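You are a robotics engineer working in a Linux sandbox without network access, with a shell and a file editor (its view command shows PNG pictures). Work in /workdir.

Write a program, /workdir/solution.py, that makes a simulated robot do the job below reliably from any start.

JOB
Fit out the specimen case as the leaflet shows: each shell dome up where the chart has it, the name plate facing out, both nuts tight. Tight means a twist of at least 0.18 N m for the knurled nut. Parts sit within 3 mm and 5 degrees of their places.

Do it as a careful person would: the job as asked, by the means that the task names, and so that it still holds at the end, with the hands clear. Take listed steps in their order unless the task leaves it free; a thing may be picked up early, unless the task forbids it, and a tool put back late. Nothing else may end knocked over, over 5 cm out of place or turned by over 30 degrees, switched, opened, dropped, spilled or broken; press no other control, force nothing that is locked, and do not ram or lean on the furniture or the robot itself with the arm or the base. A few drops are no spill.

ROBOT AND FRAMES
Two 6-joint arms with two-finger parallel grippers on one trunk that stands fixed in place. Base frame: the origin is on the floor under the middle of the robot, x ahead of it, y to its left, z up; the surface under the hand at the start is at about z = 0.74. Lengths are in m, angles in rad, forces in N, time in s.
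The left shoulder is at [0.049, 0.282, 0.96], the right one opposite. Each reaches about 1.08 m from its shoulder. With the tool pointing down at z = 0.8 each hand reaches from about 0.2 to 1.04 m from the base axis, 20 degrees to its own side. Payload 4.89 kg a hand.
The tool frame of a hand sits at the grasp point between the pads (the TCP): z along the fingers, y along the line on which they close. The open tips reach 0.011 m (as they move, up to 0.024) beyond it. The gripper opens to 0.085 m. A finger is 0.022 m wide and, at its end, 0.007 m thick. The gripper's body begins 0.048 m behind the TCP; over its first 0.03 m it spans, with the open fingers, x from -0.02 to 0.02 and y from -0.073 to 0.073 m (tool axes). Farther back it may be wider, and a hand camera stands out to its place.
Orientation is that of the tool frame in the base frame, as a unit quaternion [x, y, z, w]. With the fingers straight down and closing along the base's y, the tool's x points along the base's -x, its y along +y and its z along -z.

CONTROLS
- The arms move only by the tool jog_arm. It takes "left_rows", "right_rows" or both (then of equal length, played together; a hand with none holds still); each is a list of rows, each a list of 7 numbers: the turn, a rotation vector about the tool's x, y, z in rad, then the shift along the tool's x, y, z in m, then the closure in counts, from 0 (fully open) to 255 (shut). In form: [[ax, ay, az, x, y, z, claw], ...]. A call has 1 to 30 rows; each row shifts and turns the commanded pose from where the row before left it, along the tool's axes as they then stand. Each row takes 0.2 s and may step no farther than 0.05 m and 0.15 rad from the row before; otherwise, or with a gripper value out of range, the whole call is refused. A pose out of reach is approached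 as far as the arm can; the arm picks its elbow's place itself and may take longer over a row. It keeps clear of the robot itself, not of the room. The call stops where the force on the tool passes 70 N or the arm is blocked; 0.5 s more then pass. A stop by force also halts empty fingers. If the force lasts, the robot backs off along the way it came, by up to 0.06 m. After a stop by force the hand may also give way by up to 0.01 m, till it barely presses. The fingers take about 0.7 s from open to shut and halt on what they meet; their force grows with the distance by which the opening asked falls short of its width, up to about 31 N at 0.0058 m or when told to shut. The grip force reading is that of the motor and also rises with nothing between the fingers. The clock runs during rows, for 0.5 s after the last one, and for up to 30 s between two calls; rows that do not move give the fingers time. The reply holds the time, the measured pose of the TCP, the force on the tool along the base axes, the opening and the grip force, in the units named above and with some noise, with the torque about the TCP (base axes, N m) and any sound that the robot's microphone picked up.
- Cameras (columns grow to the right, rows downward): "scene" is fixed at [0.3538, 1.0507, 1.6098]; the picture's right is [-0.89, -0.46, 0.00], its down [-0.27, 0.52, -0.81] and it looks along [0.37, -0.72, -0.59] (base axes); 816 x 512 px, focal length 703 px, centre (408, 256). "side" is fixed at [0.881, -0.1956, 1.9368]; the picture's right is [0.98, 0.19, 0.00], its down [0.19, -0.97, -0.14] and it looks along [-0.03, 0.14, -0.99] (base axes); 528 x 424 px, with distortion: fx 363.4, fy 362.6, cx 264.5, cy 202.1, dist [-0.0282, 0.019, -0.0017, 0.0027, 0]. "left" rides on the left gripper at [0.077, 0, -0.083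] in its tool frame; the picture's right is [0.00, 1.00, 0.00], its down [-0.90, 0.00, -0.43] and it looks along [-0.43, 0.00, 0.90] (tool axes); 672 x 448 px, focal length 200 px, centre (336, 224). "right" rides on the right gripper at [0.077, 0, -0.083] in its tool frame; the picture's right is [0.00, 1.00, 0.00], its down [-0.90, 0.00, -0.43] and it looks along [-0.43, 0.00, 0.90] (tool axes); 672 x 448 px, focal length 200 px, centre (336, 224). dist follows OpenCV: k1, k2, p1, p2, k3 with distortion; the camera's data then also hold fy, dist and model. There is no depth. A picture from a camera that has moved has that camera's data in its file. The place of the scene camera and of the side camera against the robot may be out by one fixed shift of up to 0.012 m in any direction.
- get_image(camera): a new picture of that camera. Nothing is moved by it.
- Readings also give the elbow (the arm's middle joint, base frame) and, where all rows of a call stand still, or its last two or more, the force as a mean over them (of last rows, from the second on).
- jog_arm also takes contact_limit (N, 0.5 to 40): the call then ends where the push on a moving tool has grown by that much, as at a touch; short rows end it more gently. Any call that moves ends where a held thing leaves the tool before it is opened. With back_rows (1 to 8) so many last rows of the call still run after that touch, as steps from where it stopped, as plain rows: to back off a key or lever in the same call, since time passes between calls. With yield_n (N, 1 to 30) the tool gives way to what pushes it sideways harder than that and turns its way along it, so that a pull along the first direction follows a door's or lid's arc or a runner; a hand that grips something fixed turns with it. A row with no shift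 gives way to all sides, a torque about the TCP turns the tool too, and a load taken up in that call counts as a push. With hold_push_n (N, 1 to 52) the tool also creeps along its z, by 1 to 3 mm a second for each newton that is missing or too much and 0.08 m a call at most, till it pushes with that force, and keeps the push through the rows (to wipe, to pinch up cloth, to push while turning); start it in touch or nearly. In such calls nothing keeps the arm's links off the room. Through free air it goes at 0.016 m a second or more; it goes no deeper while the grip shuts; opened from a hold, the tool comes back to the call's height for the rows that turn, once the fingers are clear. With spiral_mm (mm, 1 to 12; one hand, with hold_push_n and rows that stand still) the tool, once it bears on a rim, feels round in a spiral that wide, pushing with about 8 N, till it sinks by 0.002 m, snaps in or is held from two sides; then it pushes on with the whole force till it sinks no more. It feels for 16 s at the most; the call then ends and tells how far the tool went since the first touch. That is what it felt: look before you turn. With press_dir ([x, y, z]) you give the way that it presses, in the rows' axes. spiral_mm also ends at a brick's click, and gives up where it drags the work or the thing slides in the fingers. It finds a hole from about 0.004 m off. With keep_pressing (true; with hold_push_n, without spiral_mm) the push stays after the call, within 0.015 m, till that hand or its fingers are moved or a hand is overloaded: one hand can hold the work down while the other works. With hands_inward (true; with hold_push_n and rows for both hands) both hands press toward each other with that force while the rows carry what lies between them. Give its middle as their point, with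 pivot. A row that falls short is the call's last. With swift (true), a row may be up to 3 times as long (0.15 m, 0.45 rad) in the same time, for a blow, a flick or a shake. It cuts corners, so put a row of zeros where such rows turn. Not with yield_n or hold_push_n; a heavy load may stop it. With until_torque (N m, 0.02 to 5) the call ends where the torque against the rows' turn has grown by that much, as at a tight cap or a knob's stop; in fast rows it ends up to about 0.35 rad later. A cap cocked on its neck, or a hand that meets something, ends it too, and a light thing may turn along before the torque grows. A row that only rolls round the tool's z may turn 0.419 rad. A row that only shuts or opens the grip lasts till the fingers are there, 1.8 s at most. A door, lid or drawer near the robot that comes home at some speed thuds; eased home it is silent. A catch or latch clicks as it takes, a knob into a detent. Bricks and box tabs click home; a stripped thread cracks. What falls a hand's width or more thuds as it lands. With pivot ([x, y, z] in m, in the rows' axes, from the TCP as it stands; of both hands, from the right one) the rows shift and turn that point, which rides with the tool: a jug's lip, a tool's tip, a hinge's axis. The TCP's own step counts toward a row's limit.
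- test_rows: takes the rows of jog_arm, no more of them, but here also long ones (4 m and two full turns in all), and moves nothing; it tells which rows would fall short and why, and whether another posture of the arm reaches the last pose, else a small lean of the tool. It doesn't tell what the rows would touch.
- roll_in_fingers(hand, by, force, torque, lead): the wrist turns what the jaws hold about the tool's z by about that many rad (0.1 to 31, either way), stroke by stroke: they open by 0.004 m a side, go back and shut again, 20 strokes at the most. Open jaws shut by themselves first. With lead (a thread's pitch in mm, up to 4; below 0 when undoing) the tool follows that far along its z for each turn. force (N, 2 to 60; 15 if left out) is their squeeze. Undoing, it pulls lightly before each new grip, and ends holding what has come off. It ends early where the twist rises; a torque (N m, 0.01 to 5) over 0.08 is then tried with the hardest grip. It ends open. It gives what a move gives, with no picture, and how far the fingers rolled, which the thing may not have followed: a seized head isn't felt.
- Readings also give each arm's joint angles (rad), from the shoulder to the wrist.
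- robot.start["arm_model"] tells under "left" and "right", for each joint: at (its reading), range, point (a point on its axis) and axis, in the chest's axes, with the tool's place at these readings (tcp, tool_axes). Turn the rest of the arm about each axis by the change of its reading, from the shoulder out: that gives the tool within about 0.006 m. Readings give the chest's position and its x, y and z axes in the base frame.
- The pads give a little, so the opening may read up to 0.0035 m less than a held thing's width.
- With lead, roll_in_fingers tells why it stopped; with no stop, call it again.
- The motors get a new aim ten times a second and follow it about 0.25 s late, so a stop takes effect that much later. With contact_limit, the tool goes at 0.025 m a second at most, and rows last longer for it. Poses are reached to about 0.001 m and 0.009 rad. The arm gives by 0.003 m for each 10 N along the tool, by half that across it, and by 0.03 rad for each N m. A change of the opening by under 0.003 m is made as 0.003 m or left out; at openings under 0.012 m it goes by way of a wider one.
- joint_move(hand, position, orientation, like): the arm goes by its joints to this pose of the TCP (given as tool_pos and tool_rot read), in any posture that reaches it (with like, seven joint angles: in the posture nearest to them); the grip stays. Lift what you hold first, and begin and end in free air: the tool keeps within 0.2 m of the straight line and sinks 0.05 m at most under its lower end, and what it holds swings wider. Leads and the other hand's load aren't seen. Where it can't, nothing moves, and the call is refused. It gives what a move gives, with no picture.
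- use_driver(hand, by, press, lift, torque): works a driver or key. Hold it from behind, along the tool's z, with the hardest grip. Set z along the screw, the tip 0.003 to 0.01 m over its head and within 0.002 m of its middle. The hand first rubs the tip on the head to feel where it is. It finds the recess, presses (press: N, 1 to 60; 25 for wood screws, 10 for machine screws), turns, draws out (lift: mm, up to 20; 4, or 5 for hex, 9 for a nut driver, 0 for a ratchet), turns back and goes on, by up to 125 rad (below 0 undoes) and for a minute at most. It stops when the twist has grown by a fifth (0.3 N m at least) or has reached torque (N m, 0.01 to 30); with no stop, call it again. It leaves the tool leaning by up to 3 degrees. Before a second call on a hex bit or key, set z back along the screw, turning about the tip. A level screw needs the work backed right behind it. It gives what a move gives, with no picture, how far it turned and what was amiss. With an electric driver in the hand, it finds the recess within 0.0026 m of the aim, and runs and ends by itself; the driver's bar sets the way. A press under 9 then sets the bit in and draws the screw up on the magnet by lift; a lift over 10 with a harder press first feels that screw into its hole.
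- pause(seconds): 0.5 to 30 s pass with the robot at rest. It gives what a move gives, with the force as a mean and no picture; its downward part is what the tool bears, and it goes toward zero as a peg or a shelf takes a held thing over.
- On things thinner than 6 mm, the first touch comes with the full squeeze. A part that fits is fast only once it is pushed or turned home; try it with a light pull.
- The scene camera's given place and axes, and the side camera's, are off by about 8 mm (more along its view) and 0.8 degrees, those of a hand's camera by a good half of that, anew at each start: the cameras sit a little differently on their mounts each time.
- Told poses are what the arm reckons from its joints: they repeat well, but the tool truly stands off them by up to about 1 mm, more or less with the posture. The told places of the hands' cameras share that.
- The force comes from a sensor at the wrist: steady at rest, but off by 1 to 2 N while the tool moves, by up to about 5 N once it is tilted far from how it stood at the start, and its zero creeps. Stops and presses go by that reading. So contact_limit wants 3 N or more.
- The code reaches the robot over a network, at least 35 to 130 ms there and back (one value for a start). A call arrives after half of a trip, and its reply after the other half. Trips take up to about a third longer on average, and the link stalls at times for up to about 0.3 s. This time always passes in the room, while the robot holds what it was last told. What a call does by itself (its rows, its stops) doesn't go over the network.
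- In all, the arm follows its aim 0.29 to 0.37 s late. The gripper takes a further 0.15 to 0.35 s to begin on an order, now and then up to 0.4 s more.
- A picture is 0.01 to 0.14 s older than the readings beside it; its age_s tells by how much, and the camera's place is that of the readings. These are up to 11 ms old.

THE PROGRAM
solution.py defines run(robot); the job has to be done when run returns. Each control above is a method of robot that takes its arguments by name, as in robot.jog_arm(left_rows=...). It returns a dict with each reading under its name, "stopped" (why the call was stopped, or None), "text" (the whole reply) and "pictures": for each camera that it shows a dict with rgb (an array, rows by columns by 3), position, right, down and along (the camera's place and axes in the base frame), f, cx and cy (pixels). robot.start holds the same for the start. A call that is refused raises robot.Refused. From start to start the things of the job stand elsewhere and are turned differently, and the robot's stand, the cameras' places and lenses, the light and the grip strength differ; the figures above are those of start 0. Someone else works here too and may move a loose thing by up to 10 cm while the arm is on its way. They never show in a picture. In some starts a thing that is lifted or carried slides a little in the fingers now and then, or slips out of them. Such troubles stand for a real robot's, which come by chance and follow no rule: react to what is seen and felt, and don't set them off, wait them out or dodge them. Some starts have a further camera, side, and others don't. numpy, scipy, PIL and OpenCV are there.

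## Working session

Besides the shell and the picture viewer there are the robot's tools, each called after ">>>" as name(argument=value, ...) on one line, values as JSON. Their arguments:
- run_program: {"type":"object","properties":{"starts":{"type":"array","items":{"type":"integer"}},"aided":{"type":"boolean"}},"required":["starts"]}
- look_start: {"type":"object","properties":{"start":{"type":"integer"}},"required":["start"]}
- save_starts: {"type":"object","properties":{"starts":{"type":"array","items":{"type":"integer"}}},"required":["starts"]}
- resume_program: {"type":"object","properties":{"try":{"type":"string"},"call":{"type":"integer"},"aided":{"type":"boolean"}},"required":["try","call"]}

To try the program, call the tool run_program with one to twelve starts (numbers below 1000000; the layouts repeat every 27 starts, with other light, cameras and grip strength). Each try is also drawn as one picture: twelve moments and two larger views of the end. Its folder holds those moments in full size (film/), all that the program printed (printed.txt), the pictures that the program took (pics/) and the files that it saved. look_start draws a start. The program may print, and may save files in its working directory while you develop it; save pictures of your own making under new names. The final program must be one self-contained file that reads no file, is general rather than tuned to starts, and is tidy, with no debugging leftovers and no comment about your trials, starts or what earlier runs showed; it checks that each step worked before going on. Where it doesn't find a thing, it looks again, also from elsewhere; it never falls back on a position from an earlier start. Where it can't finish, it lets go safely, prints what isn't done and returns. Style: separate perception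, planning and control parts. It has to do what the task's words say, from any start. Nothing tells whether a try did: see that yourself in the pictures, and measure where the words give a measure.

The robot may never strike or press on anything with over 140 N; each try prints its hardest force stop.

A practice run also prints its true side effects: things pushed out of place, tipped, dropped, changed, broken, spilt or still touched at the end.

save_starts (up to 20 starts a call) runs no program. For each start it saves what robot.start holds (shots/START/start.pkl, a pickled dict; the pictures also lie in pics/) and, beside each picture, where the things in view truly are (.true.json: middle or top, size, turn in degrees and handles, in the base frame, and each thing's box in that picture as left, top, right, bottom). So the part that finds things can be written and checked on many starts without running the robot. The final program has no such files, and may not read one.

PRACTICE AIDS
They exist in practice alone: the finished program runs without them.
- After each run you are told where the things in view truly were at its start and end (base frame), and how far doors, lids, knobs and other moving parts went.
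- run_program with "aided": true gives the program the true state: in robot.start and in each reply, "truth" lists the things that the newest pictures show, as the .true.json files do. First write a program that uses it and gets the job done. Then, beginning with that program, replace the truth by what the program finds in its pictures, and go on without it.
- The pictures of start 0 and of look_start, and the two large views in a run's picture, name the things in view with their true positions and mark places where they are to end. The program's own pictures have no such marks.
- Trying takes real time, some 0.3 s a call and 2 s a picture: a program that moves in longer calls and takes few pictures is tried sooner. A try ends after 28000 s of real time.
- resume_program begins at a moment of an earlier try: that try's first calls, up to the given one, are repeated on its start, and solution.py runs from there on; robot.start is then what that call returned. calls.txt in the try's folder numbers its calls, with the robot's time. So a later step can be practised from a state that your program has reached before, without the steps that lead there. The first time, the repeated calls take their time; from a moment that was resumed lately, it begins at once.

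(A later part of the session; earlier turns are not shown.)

```bash
cd /workdir/dev; cat src/d_shells.py; cat src/b_things.py
```

```text
# ---- Shells and nuts.


def appearance(colours):
    return np.stack([colours.mean(axis=-1), redness(colours), yellowness(colours)], axis=-1)


def disc(inner, outer, step):
    half = int(outer / step)
    radius = np.hypot(*np.mgrid[-half:half + 1, -half:half + 1]) * step
    kernel = ((radius >= inner) & (radius <= outer)).astype(np.float32)
    return kernel / kernel.sum()


def mean_over(image, kernel):
    return cv2.filter2D(image.astype(np.float32), -1, kernel, borderType=cv2.BORDER_CONSTANT)


def colour_match(looks, shell):
    """Near 1 where the colour is the shell's, allowing for shade and for paler or deeper tints; 0 for the table's."""
    colour = np.array(shell.colour)
    spread = np.array([0.16, 0.04, 0.04]) + 0.2 * abs(colour) + 0.08 * np.hypot(*colour[1:])
    match, plain = (np.exp(-0.25 * (((seen - colour) / spread) ** 2).sum(axis=-1)) for seen in (looks, 0))
    return np.maximum(match - plain, 0) / (1 - plain)


def bare_table(looks):
    return (abs(looks[..., 0] + 0.1) < 0.35) & (abs(looks[..., 1]) < 0.06) & (abs(looks[..., 2] - 0.02) < 0.09)


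def find_shells(views, shells, blank):
    """Rough places of those of the shells that lie on the table: spots of their colour with bare table round them."""
    grid = Grid((0.56, -0.7), (1.12, 0.7), 2 * MM)
    core, halo = disc(0, 10 * MM, grid.step), disc(28 * MM, 35 * MM, grid.step)
    points = grid.points(TABLE + 8 * MM)
    scores, count = np.zeros((len(shells), *points.shape[:2])), 0.4
    for view in views:
        colours, valid = top_down(view, grid, TABLE + 8 * MM)
        valid &= ~hidden_behind(points.reshape(-1, 3), view.pose[:3, 3], blank, -3 * MM).reshape(valid.shape)
        bare = (bare_table(appearance(cv2.blur(colours, (3, 3)))) & valid)[..., None]
        around = mean_over(colours * bare, halo) / (mean_over(bare, halo)[..., None] + 0.05)
        looks = appearance(np.log(mean_over(np.exp(colours), core).clip(1e-3)) - around)
        alone = mean_over(bare, halo) / np.maximum(mean_over(valid, halo), 0.4)
        nearness = np.minimum(1, 0.3 / np.linalg.norm(points - view.pose[:3, 3], axis=2))
        weight = (mean_over(valid, core) > 0.95) * nearness
        scores += [weight * alone * ndimage.maximum_filter(colour_match(looks, shell), 3) for shell in shells]
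        count = count + weight
    scores = ndimage.gaussian_filter(scores / count, (0, 2, 2))
    best = scores.max(axis=0)
    cells = np.argwhere((best == ndimage.maximum_filter(best, 21)) & (best > 0.08))
    table = ndimage.maximum_filter(scores, (1, 7, 7))[:, cells[:, 0], cells[:, 1]]
    return {shells[k]: flat(*grid.place(*cells[j]), 0, TABLE)
            for k, j in zip(*linear_sum_assignment(-table)) if table[k, j] > 0.08}


COLOUR_OVER_SHADE = appearance(np.eye(3)) * (0.35, 0.7, 0.7)


def shell_pattern(shell, scale=0.96, tint_weight=0.5, emphasis=np.eye(3)):
    colour = np.array(shell.colour) * (0.5, 1, 1)

    def tint(colours):
        looks = appearance(cv2.GaussianBlur(colours, (0, 0), 1.0)) * (0.5, 1, 1)
        along = looks @ colour / (colour @ colour)
        across = np.linalg.norm(looks - along[..., None] * colour, axis=-1) / np.linalg.norm(colour)
        return 0.5 * (along - 0.7 * across)

    outline = shell.outline(scale, 150)
    tangents = np.roll(outline, -1, axis=0) - np.roll(outline, 1, axis=0)
    return Pattern(0.3 * shell.height * MM, [np.c_[outline, tangents]], tint,
                   [shell.outline(share, 120) for share in (0.6, 0.7, 0.8, 0.9)],
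                   [shell.outline(share, 120) for share in (1.04, 1.12, 1.2)], tint_weight, emphasis)


def fit_rim(view, shell, pose):
    """Moves a shell's outline to where, along each normal, the colour inside gives way to the colour outside."""
    outline, across, swell = shell.outline(1, 90), np.linspace(-3, 3, 25) * MM, -0.5 * MM
    tangents = np.roll(outline, -1, axis=0) - np.roll(outline, 1, axis=0)
    tangents /= np.linalg.norm(tangents, axis=1, keepdims=True)
    normals, scales = tangents[:, ::-1] * (1, -1), np.array([2 * MM, 2 * MM, 0.1, 2 * MM])
    slopes = np.c_[normals, -(outline * tangents).sum(axis=1), np.ones(len(outline))] * scales
    for _ in range(3):
        points = outline[:, None] + normals[:, None] * (across + swell)[:, None]
        points = apply(pose, np.insert(points, 2, 0.3 * shell.height * MM, axis=2))
        colours = np.log(np.maximum(view.sample(view.project(points)), 0) + 8) @ COLOUR_OVER_SHADE
        inside, outside = (ndimage.median_filter(np.median(part, axis=1), (19, 1), mode="wrap")[:, None]
                           for part in (colours[:, :7], colours[:, -7:]))
        contrast = ((inside - outside) ** 2).sum(axis=2) + 1e-6
        share = np.clip(((colours - outside) * (inside - outside)).sum(axis=2) / contrast, 0, 1)
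        rim, weights = (share[:, 4:-4].mean(axis=1) - 0.5) * 4.25 * MM, np.minimum(contrast / np.median(contrast), 1)
        *step, growth = solve_robustly(lambda u: (slopes @ u - rim) / MM, weights[:, 0], 4, 0.35) * scales
        pose, swell = pose @ flat(*step), swell + growth
    return pose


def locate_piece(view, piece, rough, radius, blank):
    """The pose of a piece that lies within that radius of the rough one, and the score of the match.

    The colour tells which piece it is; the rim alone tells exactly where, since shade misleads the colour.
    A nut may glare white, so where it is expected its shape is enough.
    """
    def slide(pattern, grid, yaws):
        return slide_pattern(pattern, [view], grid, yaws, blank * (grid is wide), rough[2, 3])

    def nut_near(place):
        nut, match = slide_nut([view], Grid.around(place, 36 * MM, 0.5 * MM), (), rough[2, 3])
        return nut, match - ANY_ROUND_THING

    wide = Grid.around(rough, radius + 32 * MM, 1.2 * MM)
    if piece in NUTS:
        nut, match = nut_near(slide_nut([view], wide, blank, rough[2, 3])[0])
        return nut, match + 0.3 * (distance(nut, rough) < 4 * MM)
    yaws = np.arange(0, 360 / piece.arms if piece.arms else 180 if piece.oblong else 1, 6) * DEG
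    pose, score = slide(shell_pattern(piece), wide, yaws)
    nut, match = nut_near(pose)
    if match > 0.5 and distance(nut, pose) < 0.015:
        return pose, 0.0
    near = Grid.around(pose, piece.length * MM / 2 + 6 * MM, 0.4 * MM)
    if len(yaws) > 1:
        yaws = yaw_of(slide(shell_pattern(piece, 0.96, 0, COLOUR_OVER_SHADE), near, yaws)[0]) + np.arange(-4, 4.1) * DEG
    rims = [slide(shell_pattern(piece, scale, 0, COLOUR_OVER_SHADE), near, yaws) for scale in (0.92, 0.95, 0.98, 1.01)]
    return fit_rim(view, piece, max(rims, key=itemgetter(1))[0]), score


def brassiness(colours):
    """Positive where the colour is a deeper yellow than that of the rack."""
    return yellowness(colours) - 0.45


ANY_ROUND_THING = 0.45
NUT_PATTERNS = [Pattern(NUT_HEIGHT, [top_edges(NUT, np.eye(4), NUT_HEIGHT)], tint,
                        [ring((0, 0, 0), radius * MM, 40)[0][:, :2] for radius in (6, 8, 10, 12)],
                        [ring((0, 0, 0), radius * MM, 60)[0][:, :2] for radius in (22, 26)])
                for tint in (yellowness, brassiness)]


def slide_nut(views, grid, blank=(), ground=TABLE):
    """The best match of a nut, on the pale table or on the yellow rack."""
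    return max((slide_pattern(pattern, views, grid, [0], blank, ground) for pattern in NUT_PATTERNS), key=itemgetter(1))


def find_nuts(views, blank):
    """Rough places of what looks like a nut on the table, the likeliest first."""
    grid, blank, places = Grid((0.58, -0.85), (1.08, 0.45), 1.5 * MM), list(blank), []
    for _ in range(4):
        pose, score = slide_nut(views, grid, blank)
        if score < 0.5:
            break
        places.append(pose)
        blank.append(Body(NUTS[0].bulk, pose))
    return places


def stands_out(looks):
    """Where the colour is not that of the table, lit or shaded; its shade is yellowish."""
    light, red, yellow = np.moveaxis(looks, -1, 0)
    shade = np.minimum(light, 0)
    return (np.hypot(red + 0.07 * shade, (yellow + 0.25 * shade) / 1.5) > 0.08) | (light < -0.65) | (light > 0.18)


def touching_planes(view, shell, place):
    """Planes through the camera that touch a shell, but not on its shaded near side: outward normals and distances."""
    z, grid, eye = TABLE + shell.height * MM / 2, Grid.around(place, 0.045, 0.5 * MM), view.pose[:3, 3]
    colours, valid = top_down(view, grid, z)
    foreign = stands_out(appearance(cv2.GaussianBlur(colours, (0, 0), 1.5))) & valid
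    foreign = ndimage.binary_fill_holes(ndimage.binary_closing(foreign, iterations=2))
    labels, _ = ndimage.label(ndimage.binary_opening(foreign, disc(0, 3 * MM, grid.step)))
    near = np.linalg.norm(grid.points(z)[..., :2] - place[:2, 3], axis=2) < 0.015
    blob = grid.points(z)[labels == np.bincount(labels[near & (labels > 0)], minlength=2)[1:].argmax() + 1, :2]
    if not len(blob):
        return np.zeros((0, 4))
    outward = ring((0, 0, 0), 1, 24)[0][:, :2]
    planes = np.c_[outward, ((blob - eye[:2]) @ outward.T).max(axis=0) / (eye[2] - z)]
    planes /= np.linalg.norm(planes, axis=1, keepdims=True)
    return np.c_[planes, planes @ eye - 0.5 * MM][planes[:, 2] > -0.1]


def agreement(views, shell, place, roundness):
    """How well the views agree on the markings of a shell, if what it turns up is round (1) or flat (0)."""
    u, v = np.mgrid[-1:1:61j, -1:1:61j]
    radius, agreements = np.hypot(u, v), []
    height = shell.height * np.sqrt(np.maximum(1 - roundness * radius ** 2, 0))
    for lift in (-2, -1, 0, 1):
        surface, markings = apply(place, np.dstack([u * shell.length / 2, v * shell.width / 2, height + lift]) * MM), []
        for view in views:
            light = np.log(np.maximum(view.sample(view.project(surface)), 0) + 8).mean(axis=2)
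            detail = cv2.GaussianBlur(light, (0, 0), 1) - cv2.GaussianBlur(light, (0, 0), 3.5)
            detail /= np.sqrt(cv2.GaussianBlur(detail ** 2, (0, 0), 5) + 1e-4)
            markings.append(detail[(radius > 0.35) & (radius < 0.88)])
        agreements.append(np.corrcoef(markings)[0, 1:].mean())
    return max(0, *agreements)


def shell_attitude(views, shell, place):
    """The pose in which a shell may rest on the table that best fits its silhouettes and markings in the views."""
    domed = agreement(views, shell, place, 1) ** 2 - agreement(views, shell, place, 0) ** 2
    planes = np.vstack([touching_planes(view, shell, place) for view in views])
    normals, spins = planes[:, :3], np.arange(0, 180 if shell.oblong else 72 if shell.arms else 1, 12)
    angles = np.array(list(product(np.arange(0, 360, 12), (0, 105, 118, 130, 145, 160, 172), spins)))
    slopes, dome, best = np.c_[normals[:, :2], np.ones(len(planes))], shell.dome(), (np.inf, place)
    for rotation in Rotation.from_euler("ZYZ", angles, degrees=True).as_matrix():
        points = dome @ rotation.T
        z = TABLE - points[:, 2].min()
        gaps, trust = planes[:, 3] - (points @ normals.T).max(axis=0) - normals[:, 2] * z, np.ones(len(planes))
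        for _ in range(4):
            solution = np.linalg.lstsq(slopes * trust[:, None], gaps * trust, rcond=None)[0]
            errors = np.hypot((gaps - slopes @ solution) / MM, 1)
            trust = 1 / errors
        cost = np.log(errors).mean() - 3 * domed * (rotation[2, 2] > 0.5)
        if cost < best[0]:
            best = cost, rigid(rotation, (*solution[:2], z))
    return best[1]


def holder_shows(views, case_pose):
    """Whether the foot of the brass holder lies before the wall at -y of that pose."""
    holder = np.array([(x, -84, 3) for x in range(-24, 25, 2)]) * MM
    beside = np.array([(s * x, -84, 3) for x in range(50, 76, 2) for s in (1, -1)]) * MM
    votes = []
    for view in views:
        eye = apply(inverse(case_pose), view.pose[:3, 3])
        pixels = [view.project(apply(case_pose, points)) for points in (holder, beside)]
        if eye[1] < -0.085 and min(view.sees(p).mean() for p in pixels) > 0.9:
            tints = [np.median(yellowness(np.log(np.maximum(view.sample(p[None]), 0) + 8))) for p in pixels]
            votes.append(tints[0] - tints[1])
    return bool(votes) and np.median(votes) > 0.25


# ======================================================================================
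# The things of the job. Each has its frame in the middle of its underside, x along it.
# ======================================================================================


@dataclass(eq=False)
class Shape:
    """Sample points on the edges of a thing, and boxes that hide what is behind them."""
    points: np.ndarray
    tangents: np.ndarray
    boxes: np.ndarray


def line(start, end, spacing=5.0):
    start, end = np.array(start, float), np.array(end, float)
    length = np.linalg.norm(end - start)
    count = max(2, round(length / spacing))
    share = (np.arange(count)[:, None] + 0.5) / count
    return start + share * (end - start), np.tile((end - start) / length, (count, 1))


def ring(centre, radius, count):
    angle = np.arange(count) * 2 * np.pi / count
    cos, sin = np.cos(angle), np.sin(angle)
    return np.array(centre) + radius * np.c_[cos, sin, 0 * cos], np.c_[-sin, cos, 0 * cos]


def shape_from_mm(edges, boxes=()):
    return Shape(np.vstack([e[0] for e in edges]) * MM, np.vstack([e[1] for e in edges]),
                 np.array(boxes, float).reshape(-1, 2, 3) * MM)


def case_shape():
    """The front, which bears the holder of the name plate, is at -y."""
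    edges = []
    for s in (1, -1):
        edges += [line((-184, s * 79.5, 38), (184, s * 79.5, 38), 7),
                  line((s * 184, -79.5, 38), (s * 184, 79.5, 38), 6)]
        for z in (38, 8):
            edges += [line((x - 26, s * 68.5, z), (x + 26, s * 68.5, z), 8) for x in range(-130, 131, 65)]
            edges += [line((s * 160, y - 28, z), (s * 160, y + 28, z), 7) for y in (-35, 35)]
        for x in SHORT_SLOTS_MM:
            edges.append(line((x - 2, s * 73, 38), (x + 2, s * 73, 38)))
            for side in (x - 3, x + 3):
                edges += [line((side, s * 69.5, 38), (side, s * 72, 38)),
                          line((side, s * 68.5, 35), (side, s * 68.5, 11), 8)]
        edges.append(line((s * 164.5, -2, 38), (s * 164.5, 2, 38)))
        for side in (-3, 3):
            edges += [line((s * 161, side, 38), (s * 163.5, side, 38)),
                      line((s * 160, side, 35), (s * 160, side, 11), 8)]
    walls = [((-184, 68.5, 0), (184, 79.5, 38)), ((-184, -79.5, 0), (184, -68.5, 38)),
             ((160, -79.5, 0), (184, 79.5, 38)), ((-184, -79.5, 0), (-160, 79.5, 38))]
    return shape_from_mm(edges, walls)


def lid_shape():
    edges = [ring((0, 0, 24.5), 11, 24)]
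    for s in (1, -1):
        edges += [line((-181.5, s * y, 7.9), (181.5, s * y, 7.9), 8) for y in (67.5, 77.5)]
        edges += [line((x, s * 68.5, 7.9), (x, s * 76.5, 7.9), 2) for x in (-181.5, 181.5)]
        edges += [ring((s * 174, 0, 4.4), 7.8, 24), ring((s * 174, 0, 4.4), 3.5, 12)]
    rails = [((-181.5, 67.5, 0), (181.5, 77.5, 7.9)), ((-181.5, -77.5, 0), (181.5, -67.5, 7.9))]
    return shape_from_mm(edges, rails)


def strip_shape(length, thickness, height, notches=()):
    """A divider or the name plate, standing on its edge; its top face is what is looked for."""
    half, side = length / 2, thickness / 2
    ends = [-half] + [x + d for x in notches for d in (-3, 3)] + [half]
    edges = [line((x, -side + 0.8, height), (x, side - 0.8, height), 0.6) for x in ends]
    edges += [line((x, -side + 0.8, 0), (x, side - 0.8, 0), 1.2) for x in (-half, half)]
    for start, end in zip(ends[::2], ends[1::2]):
        edges += [line((start + 1, y, height), (end - 1, y, height), 3) for y in (-side, side)]
    return shape_from_mm(edges, [((-half, -side, 0), (half, side, height))])


def nut_shape():
    return shape_from_mm([ring((0, 0, 15.5), 11.7, 32), ring((0, 0, 15.5), 3, 16)])


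SHORT_SLOTS_MM = (-97.5, -32.5, 32.5, 97.5)
CASE, LID, NUT = case_shape(), lid_shape(), nut_shape()
LONG_DIVIDER = strip_shape(328, 5, 26, SHORT_SLOTS_MM)
SHORT_DIVIDER = strip_shape(145, 5, 26)
PLATE = strip_shape(60, 4, 28)

CELL_HALF = np.array([30, 33]) * MM
CASE_FLOOR, CASE_TOP, STUD_TOP = 8 * MM, 38 * MM, 54 * MM
GLASS_TOP, RACK_TOP, KNOB_MIDDLE = 4 * MM, 8 * MM, np.array([0, 0, 17 * MM])
DIVIDER_HEIGHT, PLATE_HEIGHT, NUT_HEIGHT = 26 * MM, 28 * MM, 15.5 * MM

# How the parts stand in their rack, whose x runs along the long divider. The plate's text faces its -y.
RACK_LONG = flat(0, 0, 0, 8 * MM)
RACK_SHORTS = [flat(x * MM, -106 * MM, -90 * DEG, 8 * MM) for x in (-6.5, 35.5, 77.5, 119.5)]
RACK_PLATE = flat(-70.5 * MM, -105 * MM, -90 * DEG, 8 * MM)

# Where the parts belong, in the frame of the case.
SEAT_LONG = flat(0, 0, 0, CASE_FLOOR)
SEAT_SHORTS = [flat(x * MM, 0, 90 * DEG, CASE_FLOOR) for x in SHORT_SLOTS_MM]
SEAT_PLATE = flat(0, -82 * MM, 0, 8 * MM)
SEAT_LID = flat(0, 0, 0, CASE_TOP)
SEAT_NUTS = [flat(x * MM, 0, 0, CASE_TOP + 4.4 * MM) for x in (174, -174)]


def joined(*parts):
    """One shape made of shapes at poses that are square to each other."""
    return Shape(np.vstack([apply(pose, shape.points) for shape, pose in parts]),
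                 np.vstack([shape.tangents @ pose[:3, :3].T for shape, pose in parts]),
                 np.vstack([np.sort(apply(pose, shape.boxes), axis=1) for shape, pose in parts]))


SHUT_CASE = joined((CASE, np.eye(4)), (LID, SEAT_LID), (LONG_DIVIDER, SEAT_LONG),
                   *((SHORT_DIVIDER, seat) for seat in SEAT_SHORTS))


@dataclass(frozen=True)
class Piece:
    """A small loose thing. Sizes in mm; the colour is lightness, redness and yellowness against the table."""
    name: str
    length: float
    width: float
    height: float
    colour: tuple
    arms: int = 0

    @property
    def oblong(self):
        return self.length > 1.2 * self.width

    @property
    def bulk(self):
        return solid((-self.length / 2, self.length / 2, -self.length / 2, self.length / 2, self.height))

    def outline(self, scale=1.0, count=60):
        angle = np.arange(count) * 2 * np.pi / count
        swell = 0.82 + 0.20 * np.cos(self.arms * angle) if self.arms else 1.0
        return np.c_[self.length * np.cos(angle) * swell, self.width * np.sin(angle) * swell] * scale * MM / 2

    def dome(self):
        """Points all over a shell, whose outline shrinks toward the top."""
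        return np.vstack([np.c_[self.outline(np.cos(angle), 30), np.full(30, self.height * MM * np.sin(angle))]
                          for angle in np.linspace(0, 85, 7) * DEG])


SHELLS = {shell.name: shell for shell in (
    Piece("fan scallop", 36, 36, 12, (0.2, 0.25, -0.09)),
    Piece("young paua", 48, 34, 14, (-0.55, -1.3, -0.92)),
    Piece("rock mussel", 50, 24, 14, (-0.82, -0.27, -0.84)),
    Piece("ribbed cockle", 33, 33, 16, (0.36, -0.05, -0.06)),
    Piece("sea urchin", 36, 36, 21, (-0.33, -0.27, 0.1)),
    Piece("spotted cowrie", 40, 27, 19, (-0.7, 0.21, 0.38)),
    Piece("turban snail", 32, 32, 24, (-1.25, -0.06, -0.02)),
    Piece("violet snail", 31, 31, 21, (-0.42, 0.27, -0.64)),
    Piece("cushion star", 42, 42, 12, (-0.38, 0.42, 0.8), arms=5),
    Piece("wedge clam", 44, 29, 14, (0.0, -0.02, 0.62)))}

NUTS = [Piece(f"{which} nut", 26, 26, 15.5, (-0.3, 0.35, 1.2)) for which in ("first", "second")]

# The chart, as seen from the front of the case: back row, then front row.
CHART = (("fan scallop", "young paua", "rock mussel", "ribbed cockle", "sea urchin"),
         ("spotted cowrie", "turban snail", "violet snail", "cushion star", "wedge clam"))


def cell_seat(name):
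    """Where a shell belongs in the case. As in the chart, the oblong ones lie along the case."""
    row = 0 if name in CHART[0] else 1
    return flat((CHART[row].index(name) - 2) * 65 * MM, (35.5 - 71 * row) * MM, 0, CASE_FLOOR)


def nearest_cell(pose):
    """The middle of the cell in which a pose lies; both are in the frame of the case."""
    return rigid(position=min(map(cell_seat, SHELLS), key=lambda seat: distance(seat, pose))[:3, 3])


def solid(*blocks):
    """The room that a thing takes up, as blocks (x0, x1, y0, y1, height) in mm."""
    boxes = [[(x0, y0, 0), (x1, y1, height)] for x0, x1, y0, y1, height in blocks]
    return Shape(np.zeros((0, 3)), np.zeros((0, 3)), np.array(boxes) * MM)


CASE_BULK = solid((-184, 184, -82, 82, 38), (-34, 34, -87, -82, 34))
STUDS_BULK = solid((-187, -161, -13, 13, 54), (161, 187, -13, 13, 54))
LID_BULK = solid((-182, 182, -78, 78, 25))
LID_RELIEF = solid((-182, 182, -78, 78, 4), (-182, 182, -78, -67, 8), (-182, 182, 67, 78, 8),
                   (-11, 11, -11, 11, 25), (-182, -166, -8, 8, 20), (166, 182, -8, 8, 20))
RACK_BULK = solid((-100, 150, -180, 25, 8))
FINGER_BULK = solid((-11, 11, -7, 7, 60))
```

```bash
cd /workdir/runs/041_start265; ls pics | wc -l; ls pics | grep png | tail -130 | tr '\n' ' '; wc -l calls.txt; ls; sed -n 1,5p calls.txt | cut -c1-200; cat /workdir/dev/mont.py
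```

```text
340
143_right.png 145_right.png 147_right.png 157_right.png 165_right.png 169_right.png 178_right.png 186_right.png 189_right.png 198_right.png 206_right.png 208_right.png 211_right.png 213_right.png 215_right.png 217_right.png 228_left.png 237_left.png 244_left.png 246_left.png 254_left.png 260_left.png 262_left.png 270_left.png 276_left.png 278_left.png 289_left.png 291_left.png 295_left.png 309_right.png 311_right.png 313_right.png 320_right.png 328_right.png 335_right.png 346_right.png 349_left.png 357_left.png 363_left.png 365_left.png 371_right.png 373_right.png 375_right.png 377_right.png 380_left.png 382_left.png 384_left.png 386_left.png 390_right.png 392_right.png 394_right.png 396_right.png 401_left.png 410_left.png 416_left.png 418_left.png 429_left.png 436_left.png 442_left.png 444_left.png 451_left.png 459_left.png 466_left.png 472_left.png 474_left.png 481_left.png 483_left.png 488_right.png 490_right.png 492_right.png 494_right.png 497_left.png 499_left.png 501_left.png 503_left.png 507_right.png 509_right.png 511_right.png 513_right.png 517_right.png 519_right.png 521_right.png 523_right.png 526_left.png 528_left.png 530_left.png 532_left.png 536_right.png 538_right.png 540_right.png 542_right.png 547_left.png 549_left.png 551_left.png 553_left.png 558_right.png 560_right.png 562_right.png 565_right.png 568_left.png 570_left.png 572_left.png 574_left.png 576_left.png 578_left.png 580_left.png 585_right.png 587_right.png 589_right.png 591_right.png 594_left.png 597_left.png 599_left.png 601_left.png 604_right.png 606_right.png 608_right.png 610_right.png 614_right.png 616_right.png 618_right.png 620_right.png 623_left.png 625_left.png 627_left.png 629_left.png 633_right.png 635_right.png 637_right.png 639_right.png 588 calls.txt
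calls.txt
film
film.png
pics
printed.txt
solution.py
1 2.4 s jog_arm
2 4.9 s jog_arm
3 5.0 s get_image
4 8.2 s jog_arm
5 8.3 s get_image
import sys,pickle,cv2,numpy as np
def rd(f):
    if f.endswith('.pkl'): return pickle.load(open(f,'rb'))['rgb'][:,:,::-1].copy()
    return cv2.imread(f)
if __name__=='__main__':
    out,cols,scale,crop=sys.argv[1],int(sys.argv[2]),float(sys.argv[3]),sys.argv[4]
    ims=[]
    for f in sys.argv[5:]:
        im=rd(f)
        if crop not in('-','r'):
            x0,y0,x1,y1=map(int,crop.rstrip('r').split(',')); im=im[y0:y1,x0:x1]
        if crop.endswith('r'): im=im[::-1,::-1]
        im=cv2.resize(im,None,fx=scale,fy=scale,interpolation=cv2.INTER_CUBIC if scale>1 else cv2.INTER_AREA)
        cv2.putText(im,f.split('/')[-1][:-4],(4,14),0,0.5,(0,255,255),1); ims.append(im)
    while len(ims)%cols: ims.append(ims[0]*0)
    cv2.imwrite('/workdir/v/'+out+'.png',np.vstack([np.hstack(ims[i:i+cols]) for i in range(0,len(ims),cols)]))
```

View /workdir/runs/041_start265/film.png

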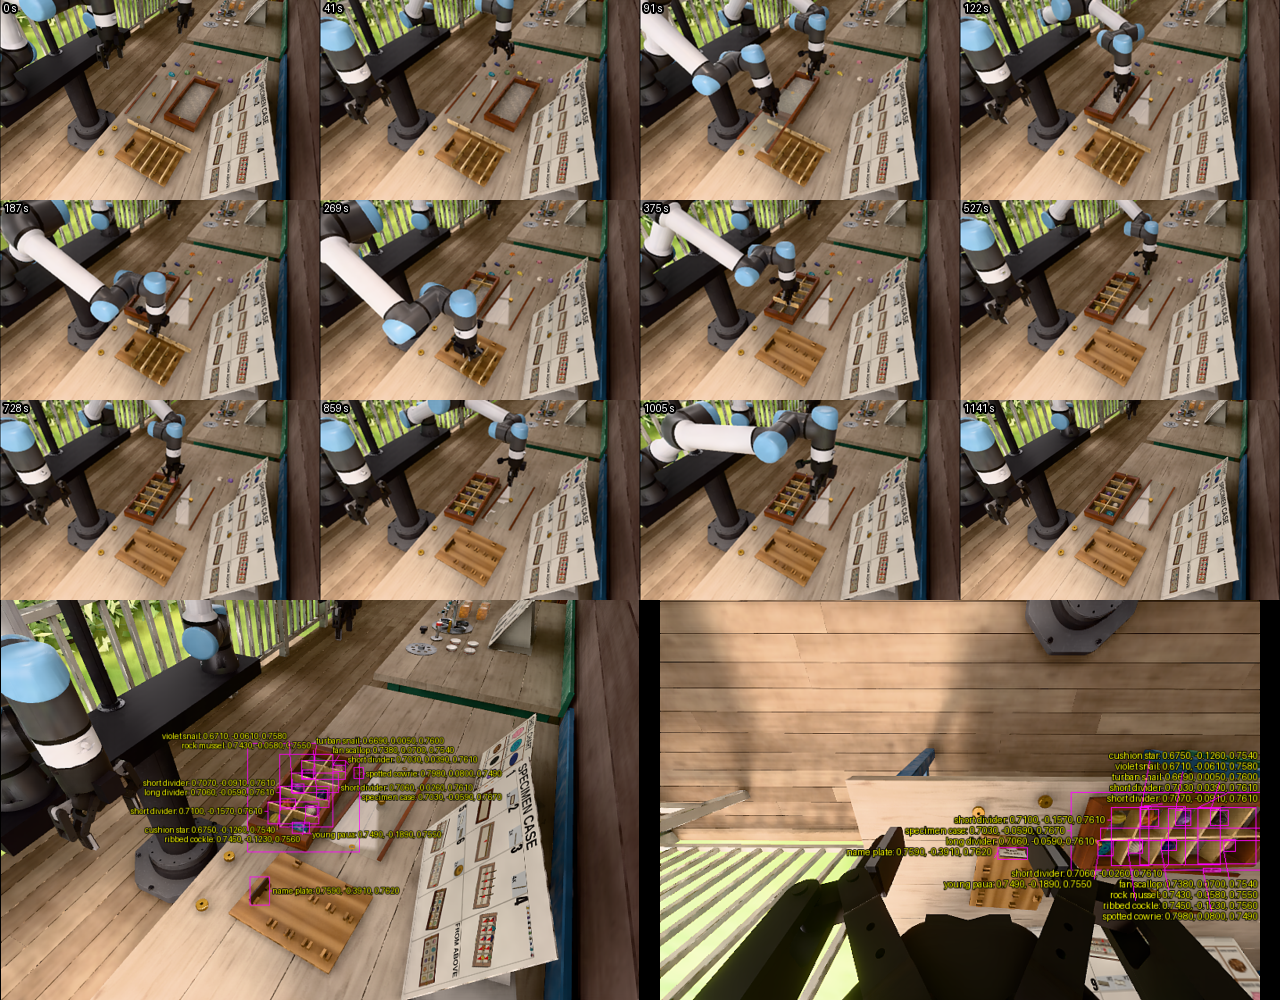

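```bash
cd /workdir/dev; P=../runs/041_start265/pics; ls $P | grep png | head -45 | tr '\n' ' '; python3 mont.py a 4 0.66 100,60,570,400r $P/{228,237,244,246,254,260,262,270,276,278,289,291,295}_left.png $P/{309,311,313}_right.png;  python3 mont.py b 4 0.66 100,60,570,400r $P/{320,328,335,346}_right.png $P/{349,357,363,365}_left.png $P/{371,373,375,377}_right.png $P/{380,382,384,386}_left.png
```

```text
000_left.png 000_right.png 000_scene.png 000_side.png 003_right.png 006_right.png 008_right.png 011_right.png 014_right.png 018_left.png 021_left.png 024_left.png 026_left.png 030_right.png 038_left.png 050_left.png 063_left.png 065_left.png 068_left.png 070_left.png 074_right.png 077_right.png 079_right.png 081_right.png 084_right.png 086_right.png 088_right.png 092_left.png 094_left.png 096_left.png 100_right.png 108_right.png 110_right.png 114_right.png 116_right.png 118_right.png 128_right.png 136_right.png 138_right.png 141_right.png 143_right.png 145_right.png 147_right.png 157_right.png 165_right.png 
```

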